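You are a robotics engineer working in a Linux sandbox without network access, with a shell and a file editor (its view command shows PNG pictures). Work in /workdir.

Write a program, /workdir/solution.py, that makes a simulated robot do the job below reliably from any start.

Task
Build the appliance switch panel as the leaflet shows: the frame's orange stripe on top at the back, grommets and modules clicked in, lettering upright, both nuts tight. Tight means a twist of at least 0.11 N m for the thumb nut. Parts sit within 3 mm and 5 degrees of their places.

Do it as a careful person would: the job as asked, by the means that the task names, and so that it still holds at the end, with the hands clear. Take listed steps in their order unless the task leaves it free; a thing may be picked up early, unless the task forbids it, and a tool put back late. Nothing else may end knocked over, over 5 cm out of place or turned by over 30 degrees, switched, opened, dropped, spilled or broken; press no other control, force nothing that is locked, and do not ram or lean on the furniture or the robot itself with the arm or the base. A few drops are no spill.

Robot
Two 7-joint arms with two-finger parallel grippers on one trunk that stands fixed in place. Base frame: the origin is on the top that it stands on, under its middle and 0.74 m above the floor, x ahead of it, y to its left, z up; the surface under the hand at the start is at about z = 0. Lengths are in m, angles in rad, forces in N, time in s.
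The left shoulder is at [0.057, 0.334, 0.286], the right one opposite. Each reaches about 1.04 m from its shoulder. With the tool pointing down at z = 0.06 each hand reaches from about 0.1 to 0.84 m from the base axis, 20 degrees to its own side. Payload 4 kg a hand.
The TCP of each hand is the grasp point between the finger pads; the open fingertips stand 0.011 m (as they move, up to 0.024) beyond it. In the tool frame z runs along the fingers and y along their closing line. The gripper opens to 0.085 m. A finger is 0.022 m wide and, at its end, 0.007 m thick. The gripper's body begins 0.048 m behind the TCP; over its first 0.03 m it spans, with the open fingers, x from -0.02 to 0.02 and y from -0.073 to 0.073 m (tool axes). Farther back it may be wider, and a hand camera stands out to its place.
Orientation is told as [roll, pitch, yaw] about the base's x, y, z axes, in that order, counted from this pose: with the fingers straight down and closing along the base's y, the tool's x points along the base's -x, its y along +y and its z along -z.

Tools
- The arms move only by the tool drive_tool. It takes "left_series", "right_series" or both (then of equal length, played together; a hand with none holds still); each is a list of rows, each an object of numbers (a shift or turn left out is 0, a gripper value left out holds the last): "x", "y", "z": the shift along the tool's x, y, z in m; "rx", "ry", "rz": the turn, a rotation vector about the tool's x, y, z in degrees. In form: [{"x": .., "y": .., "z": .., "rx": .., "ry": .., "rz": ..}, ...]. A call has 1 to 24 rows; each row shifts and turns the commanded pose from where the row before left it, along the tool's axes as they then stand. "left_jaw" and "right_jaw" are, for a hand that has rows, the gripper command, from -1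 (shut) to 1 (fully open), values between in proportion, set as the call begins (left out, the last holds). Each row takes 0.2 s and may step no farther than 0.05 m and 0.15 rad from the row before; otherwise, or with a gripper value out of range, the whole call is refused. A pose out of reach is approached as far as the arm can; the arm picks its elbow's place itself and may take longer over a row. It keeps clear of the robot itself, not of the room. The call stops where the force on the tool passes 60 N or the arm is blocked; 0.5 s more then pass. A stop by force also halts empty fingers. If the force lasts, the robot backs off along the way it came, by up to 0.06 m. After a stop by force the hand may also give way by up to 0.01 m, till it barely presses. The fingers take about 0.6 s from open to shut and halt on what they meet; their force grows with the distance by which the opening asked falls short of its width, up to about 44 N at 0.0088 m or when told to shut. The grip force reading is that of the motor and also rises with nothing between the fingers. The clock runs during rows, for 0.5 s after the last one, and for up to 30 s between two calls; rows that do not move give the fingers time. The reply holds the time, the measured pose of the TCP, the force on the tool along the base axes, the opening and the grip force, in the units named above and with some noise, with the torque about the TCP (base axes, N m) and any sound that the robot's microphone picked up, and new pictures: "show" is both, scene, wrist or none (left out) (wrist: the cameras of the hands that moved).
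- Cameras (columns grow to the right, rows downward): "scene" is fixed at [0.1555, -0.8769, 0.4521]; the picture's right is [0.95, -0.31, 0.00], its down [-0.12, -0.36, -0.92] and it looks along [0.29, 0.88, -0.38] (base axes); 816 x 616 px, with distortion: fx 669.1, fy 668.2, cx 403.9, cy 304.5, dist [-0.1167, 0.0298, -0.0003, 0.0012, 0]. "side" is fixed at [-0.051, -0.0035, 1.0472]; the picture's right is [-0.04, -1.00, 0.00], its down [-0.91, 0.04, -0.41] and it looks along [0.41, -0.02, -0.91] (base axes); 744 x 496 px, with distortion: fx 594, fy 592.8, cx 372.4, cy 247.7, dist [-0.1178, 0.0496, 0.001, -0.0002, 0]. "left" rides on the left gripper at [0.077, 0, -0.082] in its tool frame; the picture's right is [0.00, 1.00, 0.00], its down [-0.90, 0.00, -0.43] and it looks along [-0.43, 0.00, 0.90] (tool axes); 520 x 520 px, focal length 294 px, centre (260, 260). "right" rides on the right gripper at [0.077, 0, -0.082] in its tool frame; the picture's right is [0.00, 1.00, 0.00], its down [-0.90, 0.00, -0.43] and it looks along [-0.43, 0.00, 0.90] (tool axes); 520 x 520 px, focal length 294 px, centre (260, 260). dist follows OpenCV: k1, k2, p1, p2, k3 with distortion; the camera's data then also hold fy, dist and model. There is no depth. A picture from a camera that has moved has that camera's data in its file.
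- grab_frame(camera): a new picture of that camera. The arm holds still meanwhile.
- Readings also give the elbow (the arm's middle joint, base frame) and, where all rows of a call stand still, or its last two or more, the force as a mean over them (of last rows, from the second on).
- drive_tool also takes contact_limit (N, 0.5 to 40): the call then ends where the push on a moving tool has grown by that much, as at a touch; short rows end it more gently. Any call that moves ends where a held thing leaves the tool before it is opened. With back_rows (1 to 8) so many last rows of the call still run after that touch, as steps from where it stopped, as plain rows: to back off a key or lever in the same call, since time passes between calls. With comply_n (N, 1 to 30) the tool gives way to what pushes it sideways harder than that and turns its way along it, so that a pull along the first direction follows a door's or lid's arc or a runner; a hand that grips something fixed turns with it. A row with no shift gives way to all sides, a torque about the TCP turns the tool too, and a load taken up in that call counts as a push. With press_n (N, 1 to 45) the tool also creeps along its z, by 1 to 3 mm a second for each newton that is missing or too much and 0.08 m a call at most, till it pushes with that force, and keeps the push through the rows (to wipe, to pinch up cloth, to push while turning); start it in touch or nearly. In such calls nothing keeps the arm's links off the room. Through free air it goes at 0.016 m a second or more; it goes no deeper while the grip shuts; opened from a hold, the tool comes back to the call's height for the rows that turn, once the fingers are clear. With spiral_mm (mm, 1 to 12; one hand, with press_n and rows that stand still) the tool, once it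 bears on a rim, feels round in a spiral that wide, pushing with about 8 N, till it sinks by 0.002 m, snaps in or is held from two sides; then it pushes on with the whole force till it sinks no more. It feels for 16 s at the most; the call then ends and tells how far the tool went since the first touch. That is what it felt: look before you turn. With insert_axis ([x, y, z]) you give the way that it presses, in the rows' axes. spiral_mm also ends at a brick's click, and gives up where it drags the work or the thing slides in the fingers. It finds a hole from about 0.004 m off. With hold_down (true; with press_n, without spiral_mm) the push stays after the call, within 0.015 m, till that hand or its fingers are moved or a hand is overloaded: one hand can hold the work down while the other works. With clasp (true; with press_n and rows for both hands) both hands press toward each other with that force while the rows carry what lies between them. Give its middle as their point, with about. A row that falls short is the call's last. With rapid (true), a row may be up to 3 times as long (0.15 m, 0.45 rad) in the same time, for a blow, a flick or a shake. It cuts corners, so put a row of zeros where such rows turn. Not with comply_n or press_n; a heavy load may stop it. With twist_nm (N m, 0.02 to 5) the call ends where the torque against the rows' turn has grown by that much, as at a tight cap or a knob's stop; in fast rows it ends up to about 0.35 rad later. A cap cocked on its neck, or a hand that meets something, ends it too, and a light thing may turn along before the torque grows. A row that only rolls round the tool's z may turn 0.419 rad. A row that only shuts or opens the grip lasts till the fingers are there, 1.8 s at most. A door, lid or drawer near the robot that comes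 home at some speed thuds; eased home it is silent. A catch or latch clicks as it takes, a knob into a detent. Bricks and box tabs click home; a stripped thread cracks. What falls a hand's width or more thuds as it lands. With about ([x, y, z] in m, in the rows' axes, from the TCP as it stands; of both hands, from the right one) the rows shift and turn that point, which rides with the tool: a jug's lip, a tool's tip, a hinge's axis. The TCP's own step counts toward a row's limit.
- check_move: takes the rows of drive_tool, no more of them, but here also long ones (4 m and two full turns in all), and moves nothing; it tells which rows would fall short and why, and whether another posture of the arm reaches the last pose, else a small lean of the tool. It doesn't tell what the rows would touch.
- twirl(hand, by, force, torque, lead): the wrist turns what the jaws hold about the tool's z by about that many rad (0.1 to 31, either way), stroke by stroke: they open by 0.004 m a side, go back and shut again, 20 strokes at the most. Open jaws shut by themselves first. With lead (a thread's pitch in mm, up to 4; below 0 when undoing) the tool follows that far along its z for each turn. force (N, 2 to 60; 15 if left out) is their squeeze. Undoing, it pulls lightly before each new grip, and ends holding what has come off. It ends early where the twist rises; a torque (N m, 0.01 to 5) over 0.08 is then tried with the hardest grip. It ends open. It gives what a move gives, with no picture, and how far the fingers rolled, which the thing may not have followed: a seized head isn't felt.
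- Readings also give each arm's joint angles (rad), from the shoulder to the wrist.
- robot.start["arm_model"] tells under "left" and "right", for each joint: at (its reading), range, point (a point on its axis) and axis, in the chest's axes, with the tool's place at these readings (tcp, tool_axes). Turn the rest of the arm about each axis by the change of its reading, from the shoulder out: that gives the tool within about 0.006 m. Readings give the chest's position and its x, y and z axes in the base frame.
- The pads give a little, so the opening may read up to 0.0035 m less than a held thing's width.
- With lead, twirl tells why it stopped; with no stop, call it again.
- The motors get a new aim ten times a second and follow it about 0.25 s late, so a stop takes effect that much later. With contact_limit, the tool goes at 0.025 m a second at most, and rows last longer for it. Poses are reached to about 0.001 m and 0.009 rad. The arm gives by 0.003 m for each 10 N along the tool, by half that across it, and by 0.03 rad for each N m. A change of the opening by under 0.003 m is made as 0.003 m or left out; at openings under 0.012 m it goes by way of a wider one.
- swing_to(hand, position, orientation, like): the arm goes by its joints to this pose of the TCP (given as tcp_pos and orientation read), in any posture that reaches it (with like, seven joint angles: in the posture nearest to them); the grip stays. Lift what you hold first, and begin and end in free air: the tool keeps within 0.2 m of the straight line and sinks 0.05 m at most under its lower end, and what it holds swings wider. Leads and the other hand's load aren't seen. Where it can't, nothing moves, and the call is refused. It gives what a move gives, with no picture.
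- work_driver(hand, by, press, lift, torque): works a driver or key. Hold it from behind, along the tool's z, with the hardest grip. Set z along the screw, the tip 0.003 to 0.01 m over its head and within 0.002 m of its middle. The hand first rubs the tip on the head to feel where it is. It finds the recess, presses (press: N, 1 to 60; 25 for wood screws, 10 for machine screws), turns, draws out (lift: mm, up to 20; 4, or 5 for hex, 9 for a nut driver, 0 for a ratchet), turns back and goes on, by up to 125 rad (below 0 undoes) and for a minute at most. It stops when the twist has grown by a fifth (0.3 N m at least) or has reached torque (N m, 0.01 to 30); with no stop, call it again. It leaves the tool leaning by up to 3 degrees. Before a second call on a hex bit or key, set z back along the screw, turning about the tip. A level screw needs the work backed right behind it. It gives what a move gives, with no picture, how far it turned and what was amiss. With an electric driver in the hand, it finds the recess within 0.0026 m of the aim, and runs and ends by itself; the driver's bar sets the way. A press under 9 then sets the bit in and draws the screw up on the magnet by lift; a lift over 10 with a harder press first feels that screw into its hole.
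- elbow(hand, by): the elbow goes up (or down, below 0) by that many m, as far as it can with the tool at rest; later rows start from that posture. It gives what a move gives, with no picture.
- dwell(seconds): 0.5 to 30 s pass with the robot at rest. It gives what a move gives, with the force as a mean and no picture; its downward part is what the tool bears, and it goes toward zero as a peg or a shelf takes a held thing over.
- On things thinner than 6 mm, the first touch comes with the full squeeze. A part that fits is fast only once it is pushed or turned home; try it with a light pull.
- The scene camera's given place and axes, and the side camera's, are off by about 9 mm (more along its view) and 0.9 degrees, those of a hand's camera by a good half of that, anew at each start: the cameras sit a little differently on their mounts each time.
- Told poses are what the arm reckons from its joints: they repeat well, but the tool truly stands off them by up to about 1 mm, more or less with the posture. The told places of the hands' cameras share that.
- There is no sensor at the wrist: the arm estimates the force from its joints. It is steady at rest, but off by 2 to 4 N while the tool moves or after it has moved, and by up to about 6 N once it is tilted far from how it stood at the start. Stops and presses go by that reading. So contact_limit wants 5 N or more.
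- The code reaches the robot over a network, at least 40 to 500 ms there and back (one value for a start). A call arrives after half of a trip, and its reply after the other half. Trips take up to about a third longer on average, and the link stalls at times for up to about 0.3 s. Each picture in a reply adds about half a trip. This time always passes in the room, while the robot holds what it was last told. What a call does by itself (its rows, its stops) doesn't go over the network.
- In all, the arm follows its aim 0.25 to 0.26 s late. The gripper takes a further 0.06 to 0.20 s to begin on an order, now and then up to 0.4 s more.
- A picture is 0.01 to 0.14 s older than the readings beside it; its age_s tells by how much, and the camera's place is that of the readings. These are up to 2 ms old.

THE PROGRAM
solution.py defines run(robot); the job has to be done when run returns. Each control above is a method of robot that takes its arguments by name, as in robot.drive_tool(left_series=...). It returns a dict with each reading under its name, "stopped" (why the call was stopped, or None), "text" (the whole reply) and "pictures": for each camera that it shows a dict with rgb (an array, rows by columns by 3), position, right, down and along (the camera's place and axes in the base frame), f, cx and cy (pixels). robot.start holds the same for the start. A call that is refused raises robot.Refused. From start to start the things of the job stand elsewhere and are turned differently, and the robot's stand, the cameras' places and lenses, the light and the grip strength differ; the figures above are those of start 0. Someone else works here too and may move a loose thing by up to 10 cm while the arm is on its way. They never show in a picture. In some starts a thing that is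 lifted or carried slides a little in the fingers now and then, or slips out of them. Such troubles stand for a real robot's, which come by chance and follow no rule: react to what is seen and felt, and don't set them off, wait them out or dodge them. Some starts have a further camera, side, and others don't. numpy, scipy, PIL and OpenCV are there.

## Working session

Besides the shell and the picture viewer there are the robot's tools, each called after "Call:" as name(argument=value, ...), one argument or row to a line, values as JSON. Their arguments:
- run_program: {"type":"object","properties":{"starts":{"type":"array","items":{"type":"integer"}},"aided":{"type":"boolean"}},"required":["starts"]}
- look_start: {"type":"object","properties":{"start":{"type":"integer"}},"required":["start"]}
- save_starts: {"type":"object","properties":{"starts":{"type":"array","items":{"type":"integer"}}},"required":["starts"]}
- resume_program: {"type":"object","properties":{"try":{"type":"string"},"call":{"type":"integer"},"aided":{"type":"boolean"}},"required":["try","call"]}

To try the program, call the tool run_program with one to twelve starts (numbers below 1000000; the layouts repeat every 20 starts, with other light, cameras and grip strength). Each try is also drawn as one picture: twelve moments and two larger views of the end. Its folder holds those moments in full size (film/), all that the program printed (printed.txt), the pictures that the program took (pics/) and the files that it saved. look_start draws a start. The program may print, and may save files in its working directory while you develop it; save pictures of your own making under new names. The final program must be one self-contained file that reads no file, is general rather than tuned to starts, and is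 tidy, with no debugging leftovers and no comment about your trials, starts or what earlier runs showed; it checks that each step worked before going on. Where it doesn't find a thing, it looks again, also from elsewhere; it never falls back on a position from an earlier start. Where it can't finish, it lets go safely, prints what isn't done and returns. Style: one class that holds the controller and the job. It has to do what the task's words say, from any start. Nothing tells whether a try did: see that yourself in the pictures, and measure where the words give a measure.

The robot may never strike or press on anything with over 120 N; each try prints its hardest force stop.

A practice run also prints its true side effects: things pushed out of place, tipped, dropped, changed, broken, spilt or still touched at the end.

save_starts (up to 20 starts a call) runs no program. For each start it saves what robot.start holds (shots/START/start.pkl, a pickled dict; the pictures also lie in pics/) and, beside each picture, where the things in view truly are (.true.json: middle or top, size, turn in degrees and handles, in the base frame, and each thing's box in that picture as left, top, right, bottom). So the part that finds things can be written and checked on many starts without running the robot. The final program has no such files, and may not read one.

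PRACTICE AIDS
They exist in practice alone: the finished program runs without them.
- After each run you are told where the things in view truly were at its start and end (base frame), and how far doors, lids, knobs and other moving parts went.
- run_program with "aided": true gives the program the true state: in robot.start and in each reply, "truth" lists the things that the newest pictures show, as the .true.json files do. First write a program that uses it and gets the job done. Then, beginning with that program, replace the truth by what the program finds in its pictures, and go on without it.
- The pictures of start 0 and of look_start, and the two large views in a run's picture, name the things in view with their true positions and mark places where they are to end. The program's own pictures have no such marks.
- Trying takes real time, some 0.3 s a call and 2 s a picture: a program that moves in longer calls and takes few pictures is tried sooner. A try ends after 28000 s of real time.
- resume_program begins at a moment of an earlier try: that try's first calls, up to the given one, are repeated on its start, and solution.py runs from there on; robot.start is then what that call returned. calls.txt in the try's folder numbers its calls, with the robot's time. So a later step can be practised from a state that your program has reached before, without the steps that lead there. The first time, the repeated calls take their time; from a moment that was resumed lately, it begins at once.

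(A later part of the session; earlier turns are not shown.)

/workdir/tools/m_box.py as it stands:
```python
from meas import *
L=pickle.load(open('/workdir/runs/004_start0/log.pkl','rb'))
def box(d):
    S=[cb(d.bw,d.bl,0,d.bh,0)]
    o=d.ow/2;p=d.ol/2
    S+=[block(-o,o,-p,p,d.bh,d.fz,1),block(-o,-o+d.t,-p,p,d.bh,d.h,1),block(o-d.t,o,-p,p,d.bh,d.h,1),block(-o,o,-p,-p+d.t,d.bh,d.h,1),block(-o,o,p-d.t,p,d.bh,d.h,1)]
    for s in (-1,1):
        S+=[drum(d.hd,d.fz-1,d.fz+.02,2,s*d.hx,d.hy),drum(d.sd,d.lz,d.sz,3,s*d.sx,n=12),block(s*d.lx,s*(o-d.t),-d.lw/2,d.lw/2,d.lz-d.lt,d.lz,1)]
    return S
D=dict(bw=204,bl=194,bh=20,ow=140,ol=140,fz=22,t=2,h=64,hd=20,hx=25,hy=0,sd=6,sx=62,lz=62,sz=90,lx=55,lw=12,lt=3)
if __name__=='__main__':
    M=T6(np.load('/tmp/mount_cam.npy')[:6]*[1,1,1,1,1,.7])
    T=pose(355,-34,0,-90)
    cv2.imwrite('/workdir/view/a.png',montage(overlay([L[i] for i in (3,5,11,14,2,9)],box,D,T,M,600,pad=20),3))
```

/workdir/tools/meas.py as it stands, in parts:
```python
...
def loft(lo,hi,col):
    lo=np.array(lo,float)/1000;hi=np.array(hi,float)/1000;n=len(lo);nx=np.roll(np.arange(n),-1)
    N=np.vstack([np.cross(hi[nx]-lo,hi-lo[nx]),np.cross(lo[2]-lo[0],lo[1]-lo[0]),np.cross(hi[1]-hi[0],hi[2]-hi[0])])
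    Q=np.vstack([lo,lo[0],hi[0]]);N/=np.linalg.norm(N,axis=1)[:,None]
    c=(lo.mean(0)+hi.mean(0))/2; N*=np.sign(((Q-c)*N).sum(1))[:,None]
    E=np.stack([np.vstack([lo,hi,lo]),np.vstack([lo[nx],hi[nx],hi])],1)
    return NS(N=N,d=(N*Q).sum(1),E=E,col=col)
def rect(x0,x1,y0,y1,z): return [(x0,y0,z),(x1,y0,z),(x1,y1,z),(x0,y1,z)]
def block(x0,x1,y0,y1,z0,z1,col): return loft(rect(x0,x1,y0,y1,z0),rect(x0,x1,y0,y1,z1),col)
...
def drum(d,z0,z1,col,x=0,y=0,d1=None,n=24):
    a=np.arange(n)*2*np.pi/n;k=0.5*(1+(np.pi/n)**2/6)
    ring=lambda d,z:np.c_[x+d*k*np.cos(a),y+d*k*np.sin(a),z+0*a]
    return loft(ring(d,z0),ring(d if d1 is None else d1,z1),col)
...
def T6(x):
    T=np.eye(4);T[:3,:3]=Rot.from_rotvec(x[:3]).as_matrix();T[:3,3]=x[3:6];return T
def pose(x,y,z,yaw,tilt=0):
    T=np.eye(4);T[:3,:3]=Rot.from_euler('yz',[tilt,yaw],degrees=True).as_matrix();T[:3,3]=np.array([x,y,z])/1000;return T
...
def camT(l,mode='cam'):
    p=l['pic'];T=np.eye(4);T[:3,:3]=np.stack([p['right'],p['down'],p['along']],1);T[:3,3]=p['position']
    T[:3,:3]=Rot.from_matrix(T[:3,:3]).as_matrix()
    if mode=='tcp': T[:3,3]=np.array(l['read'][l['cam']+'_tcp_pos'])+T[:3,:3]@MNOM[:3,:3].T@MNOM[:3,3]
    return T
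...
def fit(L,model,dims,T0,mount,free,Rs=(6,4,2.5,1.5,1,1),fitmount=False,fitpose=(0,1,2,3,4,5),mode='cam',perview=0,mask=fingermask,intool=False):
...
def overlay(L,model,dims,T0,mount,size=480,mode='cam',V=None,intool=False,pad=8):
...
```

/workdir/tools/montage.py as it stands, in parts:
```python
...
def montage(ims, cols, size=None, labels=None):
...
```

View /workdir/view/a.png

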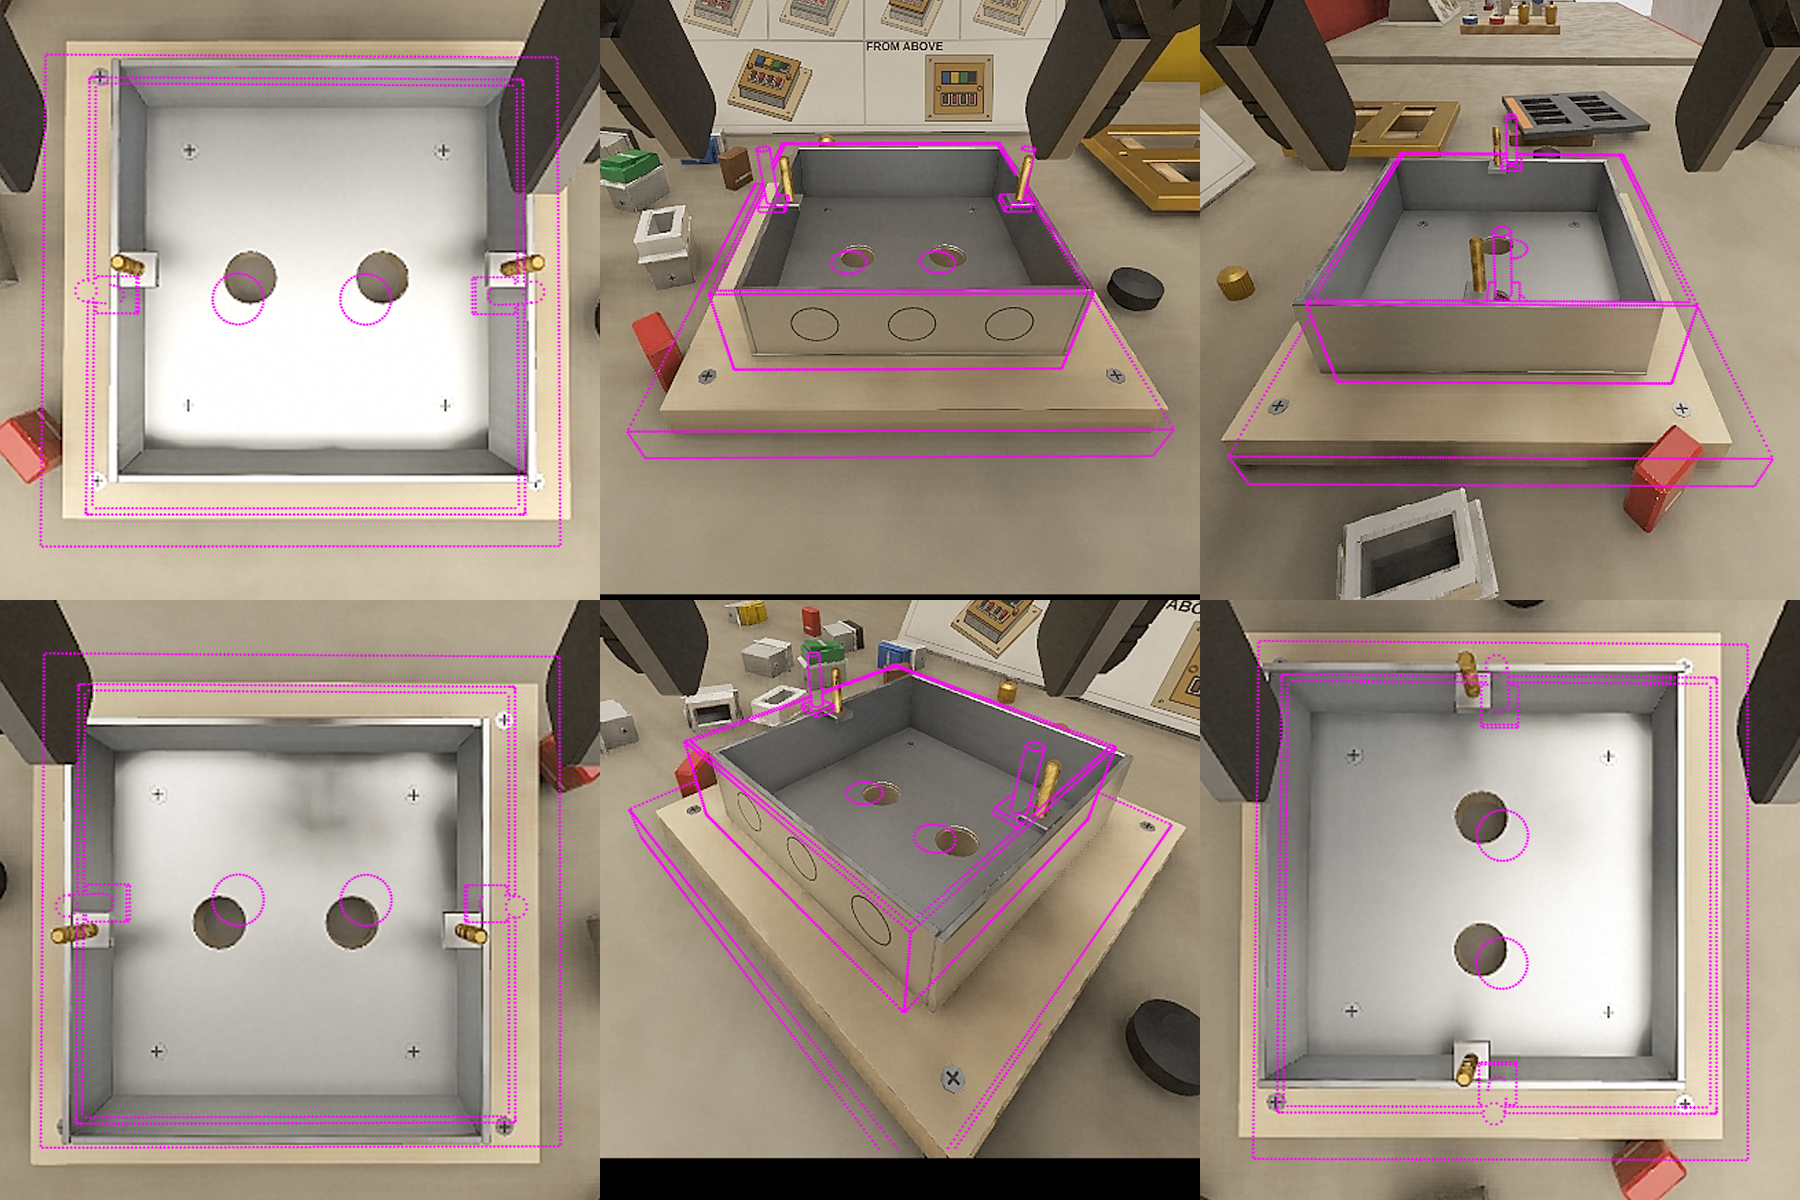

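```bash
cd /workdir/tools; cat > m_box2.py <<'E'
from m_box import *
M=T6(np.load('/tmp/mount_cam.npy')[:6]*[1,1,1,1,1,.7])
T=pose(363.5,-40,0,-90); D.update(bw=200,bl=190,ow=136,ol=136,sx=60,sz=86,hx=26,h=62,lz=61,lx=53)
B=L[:16]
D,T,M,V=fit(B,box,D,T,M,['bw','bl','ow','ol','h','hx'],Rs=(6,4,3),fitmount=True,fitpose=(2,3,4))
fr=[k for k in D]
for mode in ('tcp','cam'):
    print(mode)
    D1,T1,M1,V=fit(B,box,D,T,M,fr,Rs=(3,2,1.5,1,1),fitmount=True,fitpose=(2,3,4),mode=mode)
    D2,T2,M2,V=fit(B,box,D1,T1,M1,fr,Rs=(1,1,.7),fitmount=True,fitpose=(2,3,4),mode=mode,perview=1)
pickle.dump((D2,T2,M2),open('/workdir/tools/box0.pkl','wb'))
I=[3,5,11,14,2,9]
cv2.imwrite('/workdir/view/a.png',montage(overlay([L[i] for i in I],box,D2,T2,M2,600,pad=10,V=V[I]),3))
E
time python3 m_box2.py
```

```text
med [1.07 0.38 1.   0.58 0.75 1.15 0.5  0.53 0.9  0.95 0.54 0.94 0.92 0.52 0.59 0.53]
{'bw': 194.39, 'bl': 184.94, 'ow': 135.66, 'ol': 135.48, 'h': 57.29, 'hx': 25.23}
pose [363.36 -39.75   0.  ] [  0.     0.   -89.73]
mount [-0.53 -0.01 -0.28] [-2.75  1.76 13.07]
tcp
med [0.35 0.26 0.36 0.17 0.24 0.37 0.18 0.25 0.26 0.29 0.22 0.27 0.2  0.22 0.31 0.19]
{'bw': 200.84, 'bl': 190.81, 'bh': 17.28, 'ow': 140.23, 'ol': 140.3, 'fz': 19.19, 't': 2.24, 'h': 57.13, 'hd': 20.79, 'hx': 26.13, 'hy': -0.04, 'sd': 4.54, 'sx': 60.85, 'lz': 57.79, 'sz': 83.11, 'lx': 55.3, 'lw': 11.33, 'lt': 1.12}
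pose [364.72 -40.23   0.  ] [  0.     0.   -89.84]
mount [-0.69 -0.07 -0.2 ] [-2.62  0.45  7.96]
med [0.14 0.21 0.3  0.16 0.19 0.31 0.12 0.21 0.23 0.15 0.21 0.19 0.15 0.18 0.18 0.18]
{'bw': 200.86, 'bl': 190.81, 'bh': 17.25, 'ow': 140.06, 'ol': 140.14, 'fz': 19.28, 't': 2.18, 'h': 57.44, 'hd': 20.8, 'hx': 26.12, 'hy': -0.11, 'sd': 4.73, 'sx': 60.86, 'lz': 57.97, 'sz': 81.4, 'lx': 55.34, 'lw': 11.24, 'lt': 1.33}
pose [364.76 -40.24   0.  ] [  0.     0.   -89.95]
mount [-0.67 -0.11 -0.09] [-2.45  0.56  7.92]
[[-0.33 -0.01  0.23 -0.07  0.23 -0.21  0.17  0.03 -0.09  0.26 -0.1  -0.14  0.29  0.04 -0.25  0.04]
 [-0.01  0.07  0.05  0.05 -0.07 -0.1  -0.02 -0.06  0.07 -0.13  0.11 -0.14  0.07 -0.13  0.15  0.09]
 [ 0.33 -0.05  0.17  0.09 -0.24 -0.07  0.01 -0.07  0.12 -0.07  0.05 -0.33  0.1  -0.07 -0.15  0.14]]
cam
med [0.38 0.24 0.33 0.28 0.25 0.37 0.19 0.26 0.42 0.38 0.23 0.27 0.36 0.2  0.32 0.29]
{'bw': 200.67, 'bl': 190.76, 'bh': 17.24, 'ow': 140.05, 'ol': 140.2, 'fz': 19.14, 't': 2.22, 'h': 57.11, 'hd': 20.73, 'hx': 26.1, 'hy': -0.1, 'sd': 4.59, 'sx': 60.82, 'lz': 57.74, 'sz': 83.04, 'lx': 55.28, 'lw': 11.39, 'lt': 1.1}
pose [363.77 -40.18   0.  ] [  0.     0.   -89.86]
mount [-0.68 -0.08 -0.2 ] [-2.58  0.45  8.04]
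med [0.14 0.2  0.31 0.15 0.18 0.29 0.12 0.22 0.22 0.16 0.22 0.18 0.16 0.18 0.19 0.18]
{'bw': 200.64, 'bl': 190.59, 'bh': 17.17, 'ow': 139.86, 'ol': 139.94, 'fz': 19.23, 't': 2.16, 'h': 57.39, 'hd': 20.78, 'hx': 26.09, 'hy': -0.11, 'sd': 4.72, 'sx': 60.8, 'lz': 57.84, 'sz': 81.34, 'lx': 55.3, 'lw': 11.23, 'lt': 1.34}
pose [363.74 -40.2    0.  ] [  0.     0.   -89.94]
mount [-0.68 -0.12 -0.1 ] [-2.46  0.46  8.09]
[[-0.45  0.07  0.05  0.23  0.18 -0.14  0.13 -0.03 -0.25  0.53 -0.01 -0.07  0.4  -0.08 -0.37 -0.16]
 [-0.08 -0.05  0.18 -0.   -0.18 -0.04 -0.07  0.06 -0.23  0.03  0.09  0.04  0.04 -0.04 -0.04  0.14]
 [ 0.04  0.11  0.07  0.5  -0.24 -0.12 -0.09 -0.09 -0.03  0.1  -0.13 -0.16 -0.03 -0.05  0.08  0.39]]
real	0m25.335s
user	0m41.137s
sys	0m0.372s
```

View /workdir/view/a.png

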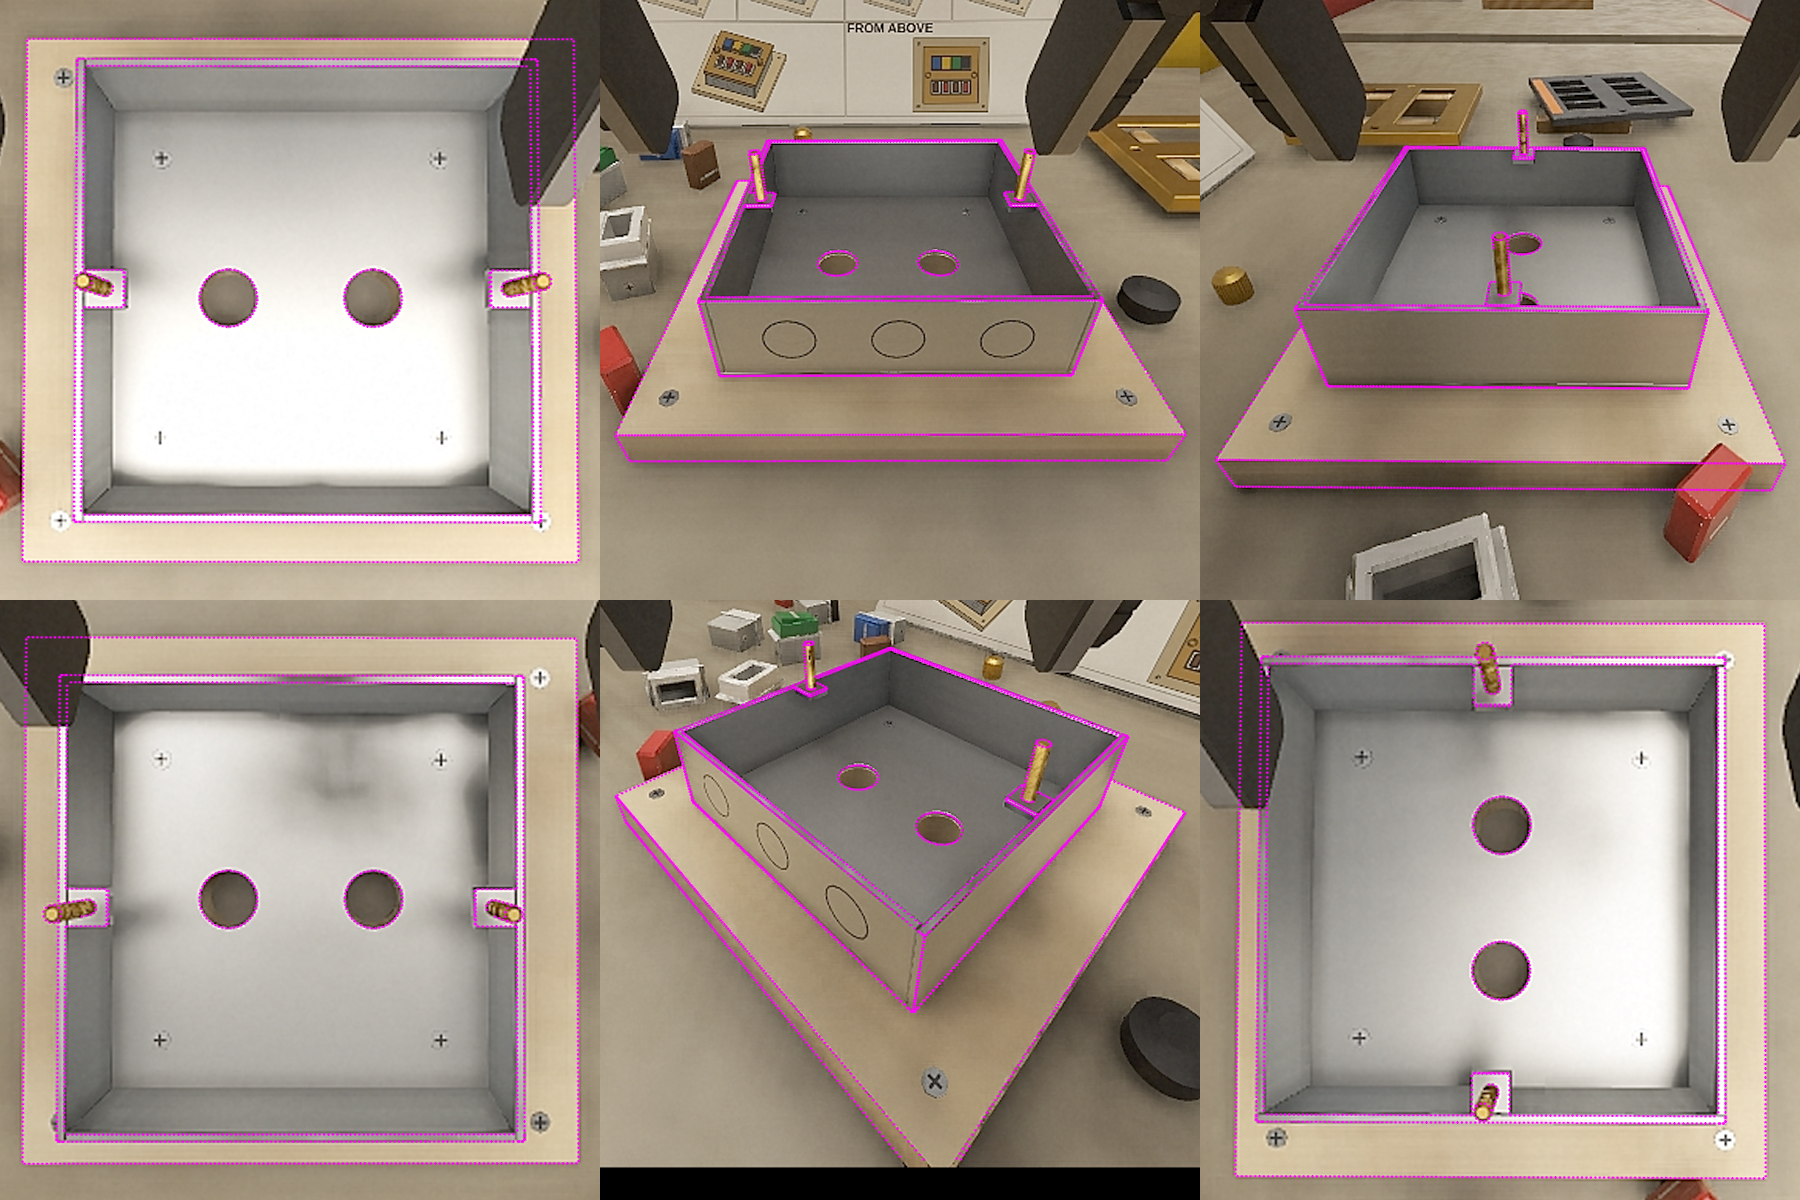

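```bash
cd /workdir/tools; cat > m_parts.py <<'E'
from m_box import *
_,Tb,M=pickle.load(open('box0.pkl','rb')); M[:3,3]=np.array([-2.45,0.56,7.92])/1000
def plate(W,Ln,z0,z1,xs,y0,y1,hx,hw,col=0):
    # windows xs (list of (a,b)) at y0..y1 both signs; square holes
    S=[]
    for s in (-1,1):
        f=lambda a,b:sorted((s*a,s*b))
        S+=[block(-W/2,W/2,*f(y1,Ln/2),z0,z1,col),block(-W/2,W/2,*f(hw/2,y0),z0,z1,col),block(*f(hx+hw/2,W/2),-hw/2,hw/2,z0,z1,col)]
        e=[-W/2]+[v for ab in xs for v in ab]+[W/2]
        S+=[block(e[i],e[i+1],*f(y0,y1),z0,z1,col) for i in range(0,len(e),2)]
    return S+[block(-hx+hw/2,hx-hw/2,-hw/2,hw/2,z0,z1,col)]
def frame(d):
    return plate(d.W,d.L,-d.t,0,[((i-1.5)*d.p-d.w/2,(i-1.5)*d.p+d.w/2) for i in range(4)],d.y0,d.y1,d.hx,d.hw)+[block(-d.sw/2,d.sw/2,d.s0,d.s1,-1,.02,1)]
def cover(d):
    return plate(d.W,d.L,-d.t,0,[(-d.w/2,d.w/2)],d.y0,d.y1,d.hx,d.hw)
def grommet(d): return [drum(d.d,d.z0,d.z1,0),drum(d.n,0,d.z0,0),drum(d.i,d.z1-1,d.z1+.02,1)]
def nut(d): return [drum(d.d,0,d.z0,0),drum(d.d,d.z0,d.z1,0,d1=d.i)]
if __name__=='__main__':
    ims=[]
    D=dict(W=137,L=137,t=8,p=25.5,w=22.6,y0=12,y1=47,hx=60.5,hw=7,sw=116,s0=55,s1=65)
    B=L[21:26];D,T,_,V=fit(B,frame,D,pose(297,-343,22,-78),M,list(D),Rs=(3,2,1.5,1,1,.7),mode='tcp',perview=1)
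    ims+=overlay(B,frame,D,T,M,600,'tcp',V)[0:5:2]
    D=dict(W=146,L=146,t=10,w=104,y0=12,y1=48,hx=60.5,hw=7)
    B=L[26:31];D,T,_,V=fit(B,cover,D,pose(500,-295,23,-90),M,list(D),Rs=(3,2,1.5,1,1,.7),mode='tcp',perview=1)
    ims+=overlay(B,cover,D,T,M,600,'tcp',V)[0:5:2]
    D=dict(d=26,z0=8,z1=18,n=20,i=14)
    B=L[31:34];D,T,_,V=fit(B,grommet,D,pose(349,-170,0,0),M,list(D),Rs=(3,2,1.5,1,1,.7),mode='tcp',perview=1,fitpose=(3,4))
    a=overlay(B,grommet,D,T,M,300,'tcp',V)
    D=dict(d=15,z0=16,z1=18,i=12)
    B=[L[i] for i in (34,35,55)];D,T,_,V=fit(B,nut,D,pose(513,-43,0,0),M,list(D),Rs=(5,3,2,1.5,1,1,.7),mode='tcp',perview=1,fitpose=(3,4))
    a+=overlay(B,nut,D,T,M,300,'tcp',V)
    cv2.imwrite('/workdir/view/a.png',np.vstack([montage(ims,3),montage(a,6)]))
E
time python3 m_parts.py
```

```text
med [0.14 0.19 0.19 0.12 0.19]
{'W': 137.82, 'L': 137.98, 't': 6.15, 'p': 26.05, 'w': 23.03, 'y0': 11.76, 'y1': 49.65, 'hx': 60.45, 'hw': 6.9, 'sw': 113.41, 's0': 56.66, 's1': 66.91}
pose [ 296.71 -343.08   20.92] [ -0.     0.04 -77.64]
[[-0.03 -0.14  0.04  0.15 -0.03]
 [ 0.2  -0.35  0.12 -0.35  0.18]
 [ 0.03 -0.1  -0.01 -0.08  0.22]]
med [0.12 0.25 0.17 0.15 0.13]
{'W': 145.06, 'L': 144.84, 't': 11.93, 'w': 105.6, 'y0': 12.11, 'y1': 50.25, 'hx': 60.87, 'hw': 7.98}
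pose [ 499.41 -294.83   22.74] [ -0.1    0.06 -89.93]
[[-0.27  0.66 -0.16  0.11  0.07]
 [ 0.06  0.15 -0.06 -0.17 -0.06]
 [ 0.21 -0.64 -0.25  0.1  -0.07]]
med [0.07 0.08 0.09]
{'d': 25.94, 'z0': 4.5, 'z1': 17.64, 'n': 18.24, 'i': 12.28}
pose [ 348.01 -170.21    0.  ] [0. 0. 0.]
[[-0.06  0.76  0.05]
 [-0.16 -0.03  0.19]
 [ 2.54 -1.06  0.01]]Traceback (most recent call last):
  File "/workdir/tools/m_parts.py", line 30, in <module>
    B=[L[i] for i in (34,35,55)];D,T,_,V=fit(B,nut,D,pose(513,-43,0,0),M,list(D),Rs=(5,3,2,1.5,1,1,.7),mode='tcp',perview=1,fitpose=(3,4))
                                         ~~~^^^^^^^^^^^^^^^^^^^^^^^^^^^^^^^^^^^^^^^^^^^^^^^^^^^^^^^^^^^^^^^^^^^^^^^^^^^^^^^^^^^^^^^^^^^^^^
  File "/workdir/tools/meas.py", line 74, in fit
    q,w=search(imgs[i],uv,nr,R);obs.append((idx,t,q,nr,w))
        ~~~~~~^^^^^^^^^^^^^^^^^
  File "/workdir/tools/meas.py", line 58, in search
    pr=cv2.remap(img,pts.reshape(len(uv),-1,2).astype('f4'),None,cv2.INTER_LINEAR).reshape(len(uv),len(s),3,3).mean(2)
                     ~~~~~~~~~~~^^^^^^^^^^^^^^
ValueError: cannot reshape array of size 0 into shape (0,newaxis,2)

real	0m7.318s
user	0m12.703s
sys	0m0.132s
```

View /workdir/view/a.png

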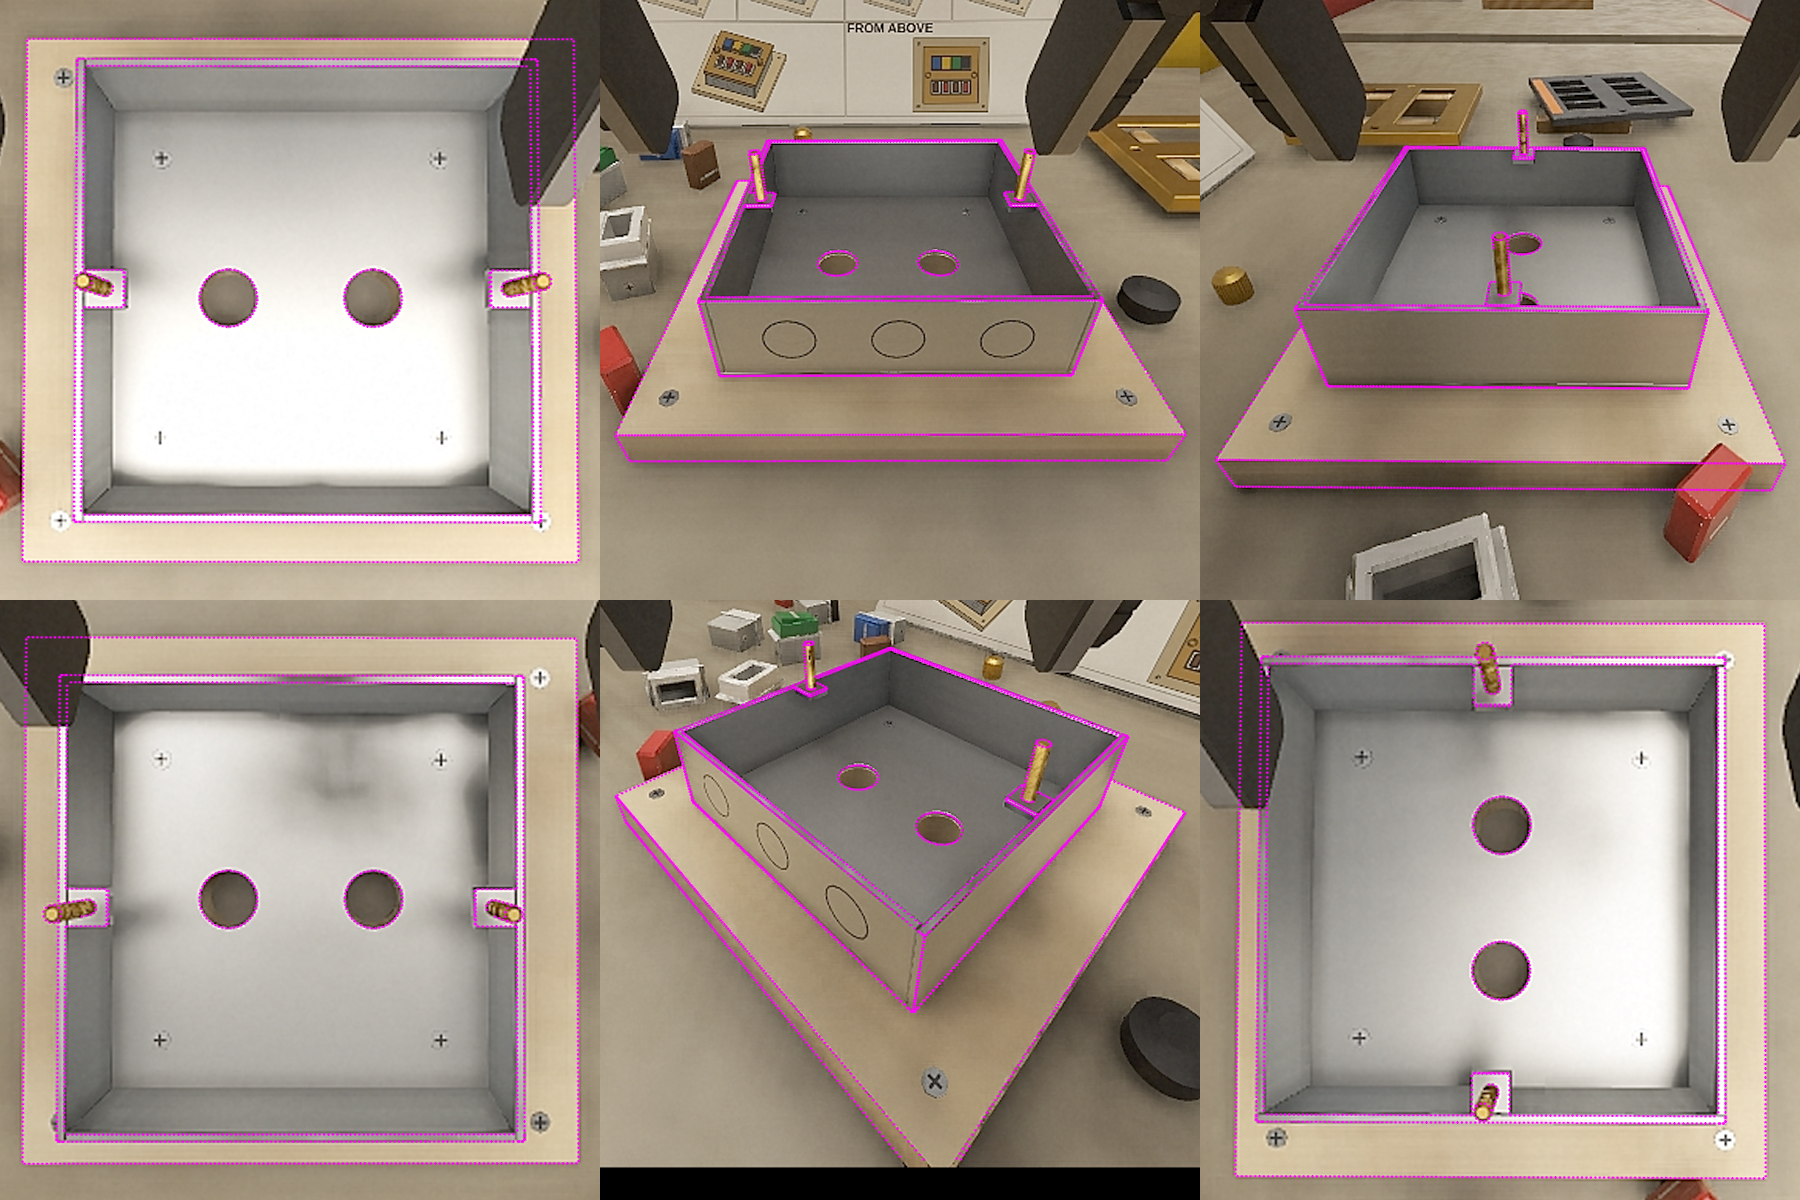

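```bash
cd /workdir/tools; cat > m_mod.py <<'E'
from m_parts import *
def base(d): return [cb(d.bw,d.bl,0,d.f0,0),cb(d.fw,d.fl,d.f0,d.f1,1)]
def rocker(d):
    return base(d)+[cb(d.hw,d.hl,d.f1,d.h,2),loft(rect(-d.rw/2,d.rw/2,-d.rl/2,d.rl/2,d.h-1),[(-d.rw/2,-d.rl/2,d.r0),(d.rw/2,-d.rl/2,d.r0),(d.rw/2,d.rl/2,d.r1),(-d.rw/2,d.rl/2,d.r1)],2)]
def fuse(d): return base(d)+[cb(d.hw,d.hl,d.f1,d.h,1),cb(d.pw,d.pl,d.h-1,d.h+.02,2)]
def carrier(d): return [cb(d.w,d.l,0,d.h,0)]
if __name__=='__main__':
    a=[]
    kw=dict(Rs=(2.5,2,1.5,1,1,.7),mode='tcp',perview=2)
    D=dict(d=26,z0=7,z1=18,n=20,i=14)
    B=L[31:34];D,T,_,V=fit(B,grommet,D,pose(349,-170,0,0),M,list(D),fitpose=(3,4),**kw)
    a+=overlay(B,grommet,D,T,M,320,'tcp',V)
    D=dict(d=15,z0=16,z1=18,i=12)
    B=[L[i] for i in (34,35,36)];D,T,_,V=fit(B,nut,D,pose(511,-47,0,0),M,list(D),Rs=(5,3,2,1.5,1,1,.7),mode='tcp',perview=2,fitpose=(3,4))
    a+=overlay(B,nut,D,T,M,320,'tcp',V)
    D=dict(bw=22,bl=36,f0=22,f1=24,fw=25,fl=42,hw=23,hl=35,h=36,rw=19,rl=29,r0=40,r1=36.3)
    B=[L[i] for i in (37,38,39,40,54,55)];D,T,_,V=fit(B,rocker,D,pose(464,165,0,-109),M,list(D),fitpose=(2,3,4),**kw)
    a+=overlay(B,rocker,D,T,M,320,'tcp',V)
    D=dict(bw=22,bl=36,f0=22,f1=24,fw=25,fl=42,hw=23,hl=35,h=36,pw=14,pl=26)
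    B=[L[i] for i in (41,42,43,44,39,47)];D,T,_,V=fit(B,fuse,D,pose(378,101,0,-72),M,list(D),fitpose=(2,3,4),**kw)
    a+=overlay(B,fuse,D,T,M,320,'tcp',V)
    B=[L[i] for i in (45,46,47,48)];T=pose(280,193,12,181,86);T=T@T6([0,0,0,0,0,-.018]);D,T,_,V=fit(B,fuse,D,T,M,list(D),**kw)
    a+=overlay(B,fuse,D,T,M,320,'tcp',V)
    D=dict(w=12,l=24,h=31)
    B=[L[i] for i in (49,50,51,52,54,55)];D,T,_,V=fit(B,carrier,D,pose(490,94,0,65),M,list(D),fitpose=(2,3,4),**kw)
    a+=overlay(B,carrier,D,T,M,320,'tcp',V)[1:3]
    cv2.imwrite('/workdir/view/a.png',montage(a,6))
E
time python3 m_mod.py
```

```text
med [0.07 0.09 0.1 ]
{'d': 25.91, 'z0': 4.5, 'z1': 17.66, 'n': 18.21, 'i': 12.27}
pose [ 348.03 -170.18    0.  ] [0. 0. 0.]
[[-0.05  0.76  0.08]
 [-0.13 -0.    0.2 ]
 [ 2.44 -1.    0.01]]
med [0.11 0.04 0.05]
{'d': 12.63, 'z0': 14.59, 'z1': 17.78, 'i': 12.24}
pose [511.47 -46.18   0.  ] [0. 0. 0.]
[[ 0.   -0.02  0.02]
 [-0.01  0.02 -0.02]
 [ 0.   -0.   -0.01]]
med [0.27 0.27 0.31 0.22 0.25 0.3 ]
{'bw': 21.47, 'bl': 35.84, 'f0': 24.28, 'f1': 24.44, 'fw': 23.95, 'fl': 42.52, 'hw': 23.88, 'hl': 33.9, 'h': 34.86, 'rw': 18.17, 'rl': 27.96, 'r0': 40.25, 'r1': 36.65}
pose [463.58 164.36   0.  ] [   0.      0.   -109.14]
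[[-0.53  3.25 -0.04 -0.32  0.8   0.12]
 [-0.05 -0.02 -0.    0.2   0.48  0.14]
 [-0.01 -2.26 -0.04 -0.08 -0.27 -0.72]]
med [0.11 0.33 0.29 0.19 0.2  0.27]
{'bw': 21.02, 'bl': 36.31, 'f0': 22.56, 'f1': 24.81, 'fw': 25.73, 'fl': 41.9, 'hw': 24.05, 'hl': 34.36, 'h': 34.78, 'pw': 12.71, 'pl': 24.8}
pose [377.14 100.66   0.  ] [  0.     0.   -72.23]
[[-0.08  0.    0.03 -0.01  0.44 -0.44]
 [-0.01 -0.3  -1.42  0.05 -0.01  0.45]
 [-0.01 -0.09  0.55  0.    0.21  0.31]]
med [0.17 0.2  0.25 0.14]
{'bw': 19.8, 'bl': 36.17, 'f0': 21.21, 'f1': 24.3, 'fw': 24.84, 'fl': 39.85, 'hw': 24.78, 'hl': 34.02, 'h': 34.71, 'pw': 11.97, 'pl': 24.22}
pose [297.61 192.28  11.66] [ -8.13  88.29 172.92]
[[ 0.01  0.03  0.15 -0.27]
 [-0.02  0.03 -0.04  0.12]
 [-0.01  0.01 -0.01 -0.01]]
med [0.22 0.42 0.23 0.24 0.29 0.11]
{'w': 12.1, 'l': 24.08, 'h': 28.67}
pose [489.86  93.59   0.  ] [ 0.    0.   64.98]
[[ 0.09 -0.2  -0.17 -0.12  0.12 -0.22]
 [-0.01  0.54 -0.45  0.07  0.86 -1.09]
 [-0.03 -0.2  -0.62 -0.04  0.01  0.7 ]]
real	0m5.186s
user	0m8.665s
sys	0m0.076s
```

View /workdir/view/a.png

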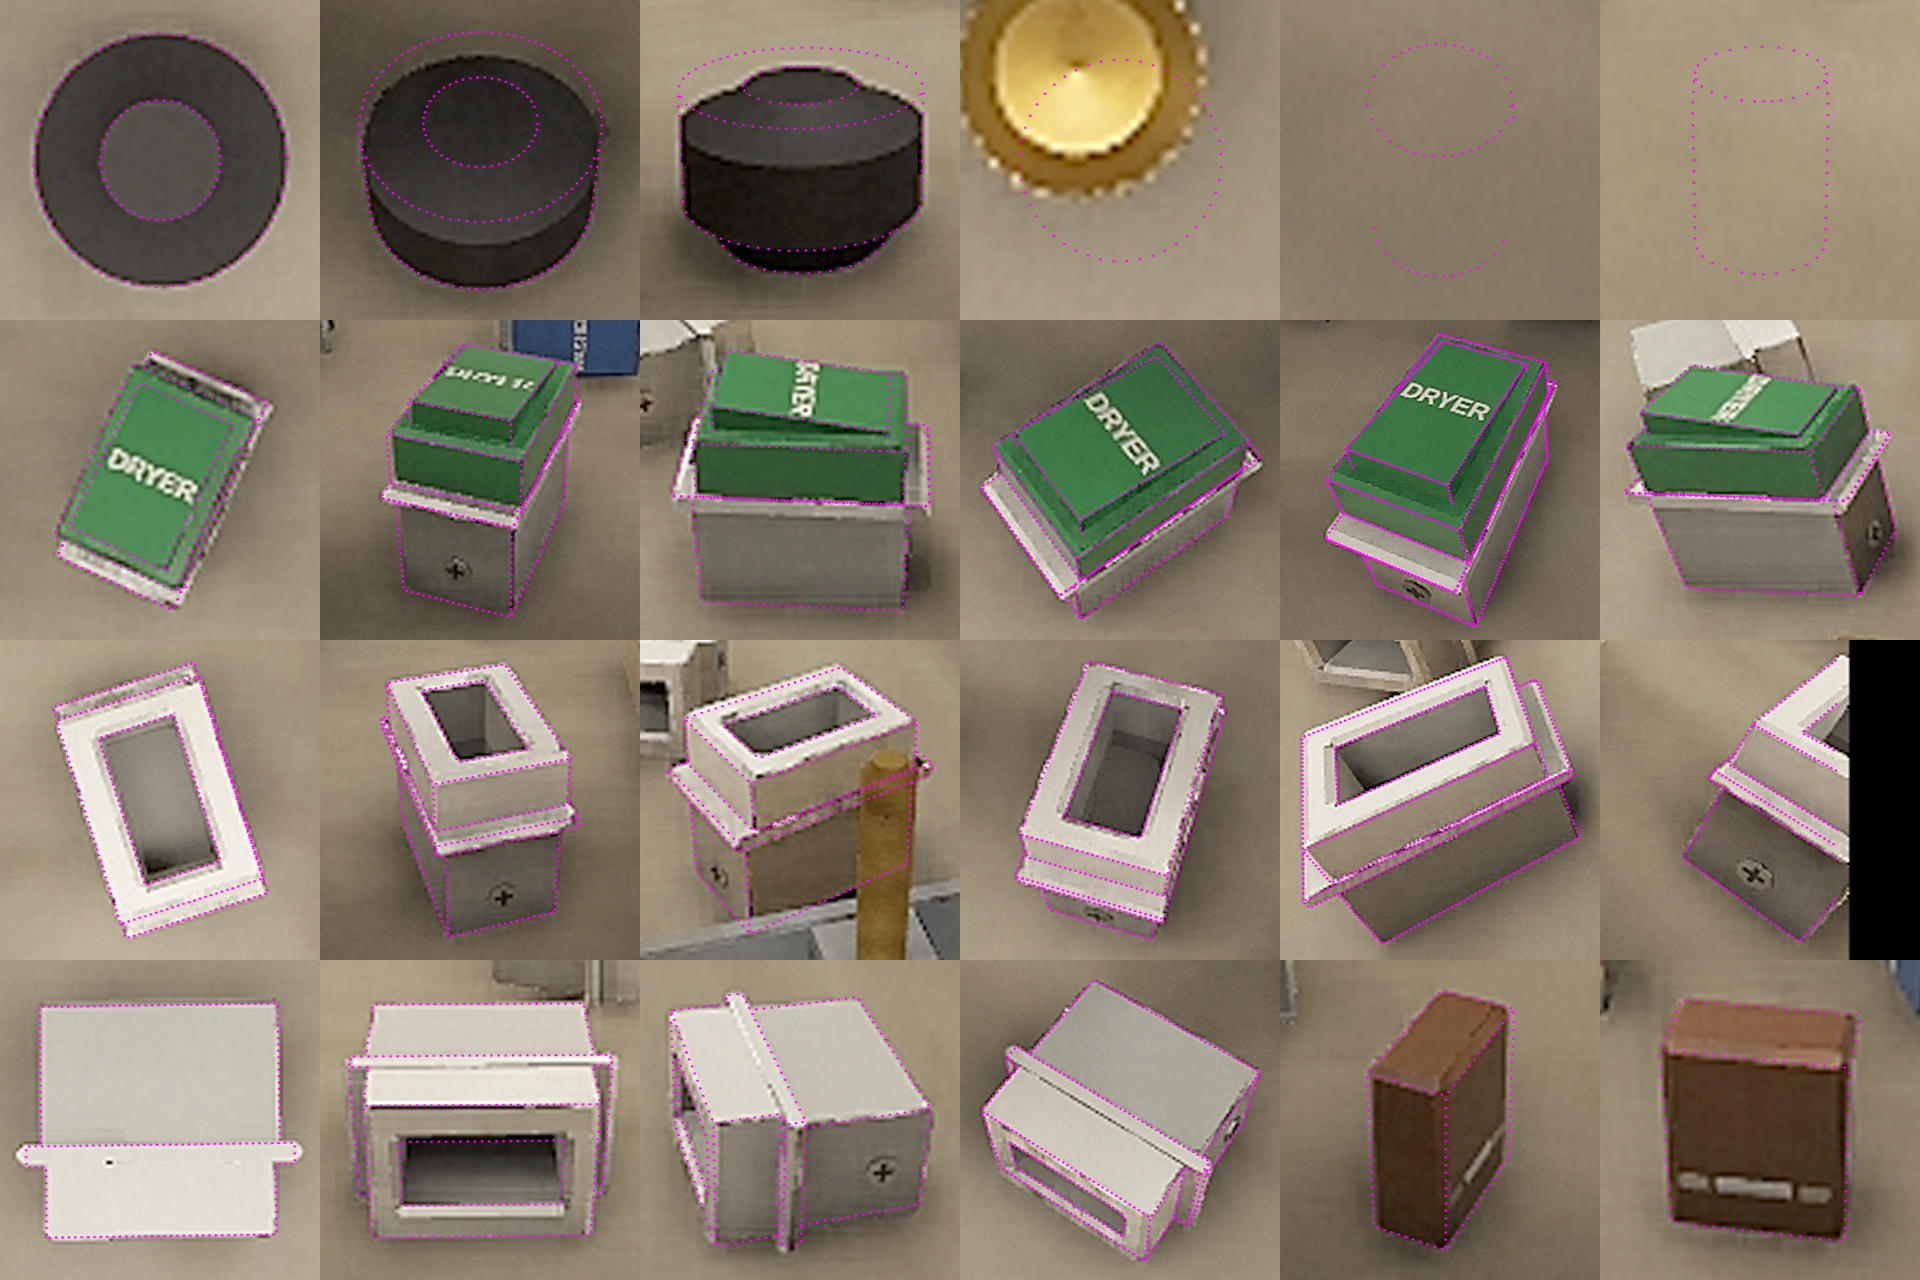

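```bash
cd /workdir/tools; cat > m_fin.py <<'E'
from m_mod import *
d=np.array([camT(l,'cam')[:3,3]-camT(l,'tcp')[:3,3] for l in L])*1000
print(np.c_[np.arange(len(L)),d][[0,3,9,14,15,21,23,26,27,30,31,32,33,34,35,36,37,38,39,40,41,43,45,46,47,51,55]].round(1).tolist())
a=[];kw=dict(Rs=(2.5,2,1.5,1,1,.7),mode='cam',perview=2)
def grommet(d): return [drum(d.d,d.z0,d.z1,0),drum(d.n,0,d.z0,0),drum(d.d,d.z1,d.z2,0,d1=d.i),drum(d.i,d.z2-1,d.z2+.02,1)]
D=dict(d=26,z0=5,z1=15,z2=18,n=19,i=12)
B=L[31:34]+[L[25]];D,T,_,V=fit(B,grommet,D,pose(347,-170,0,0),M,list(D),fitpose=(3,4),**kw)
a+=overlay(B,grommet,D,T,M,320,'cam',V)[1:]
D=dict(d=15,z0=16,z1=18,i=11)
B=[L[i] for i in (34,51,55)]
for x,y in ((516,-43),):
  D,T,_,V=fit(B,nut,D,pose(x,y,0,0),M,list(D),Rs=(5,3,2,1.5,1,1,.7),mode='cam',perview=2,fitpose=(3,4))
a+=overlay(B,nut,D,T,M,320,'cam',V)
# finger pads: back-project tip corners
ims=[cv2.resize((255*(L[i]['pic']['rgb'][280:520,20:500,::-1]/255.)**.5).astype('u1'),(960,480),interpolation=cv2.INTER_CUBIC) for i in (16,17,18,20)]
cv2.imwrite('/workdir/view/a.png',np.vstack([montage(a,6),montage(ims,2)]))
E
time python3 m_fin.py
```

```text
[[0.0, -0.8, 0.2, 0.1], [3.0, -1.2, 0.1, -0.6], [9.0, -1.3, -0.2, -0.3], [14.0, -1.0, 0.2, -0.4], [15.0, -0.9, -0.1, -0.3], [21.0, -1.0, 0.1, -0.1], [23.0, -0.8, 0.1, -0.1], [26.0, -1.1, -0.2, -0.0], [27.0, -1.1, -0.0, -0.0], [30.0, -0.7, 0.3, -0.1], [31.0, -0.9, 0.2, -0.1], [32.0, -1.1, 0.4, -0.1], [33.0, -0.7, 0.4, -0.1], [34.0, -0.9, 0.2, -0.1], [35.0, -1.1, 0.2, -0.1], [36.0, -0.7, 0.2, 0.2], [37.0, -1.1, 0.2, -0.2], [38.0, -0.8, 0.0, -0.2], [39.0, -0.9, 0.3, -0.0], [40.0, -1.0, 0.2, -0.0], [41.0, -1.0, 0.4, -0.2], [43.0, -0.8, 0.0, -0.0], [45.0, -0.9, 0.2, -0.4], [46.0, -0.8, 0.3, -0.2], [47.0, -0.9, 0.3, 0.0], [51.0, -1.3, 0.2, -0.1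], [55.0, -0.8, 0.1, 0.3]]Traceback (most recent call last):
  File "/workdir/tools/m_fin.py", line 7, in <module>
    B=L[31:34]+[L[25]];D,T,_,V=fit(B,grommet,D,pose(347,-170,0,0),M,list(D),fitpose=(3,4),**kw)
                               ~~~^^^^^^^^^^^^^^^^^^^^^^^^^^^^^^^^^^^^^^^^^^^^^^^^^^^^^^^^^^^^^
  File "/workdir/tools/meas.py", line 74, in fit
    q,w=search(imgs[i],uv,nr,R);obs.append((idx,t,q,nr,w))
        ~~~~~~^^^^^^^^^^^^^^^^^
  File "/workdir/tools/meas.py", line 58, in search
    pr=cv2.remap(img,pts.reshape(len(uv),-1,2).astype('f4'),None,cv2.INTER_LINEAR).reshape(len(uv),len(s),3,3).mean(2)
                     ~~~~~~~~~~~^^^^^^^^^^^^^^
ValueError: cannot reshape array of size 0 into shape (0,newaxis,2)

real	0m0.463s
user	0m0.586s
sys	0m0.064s
```

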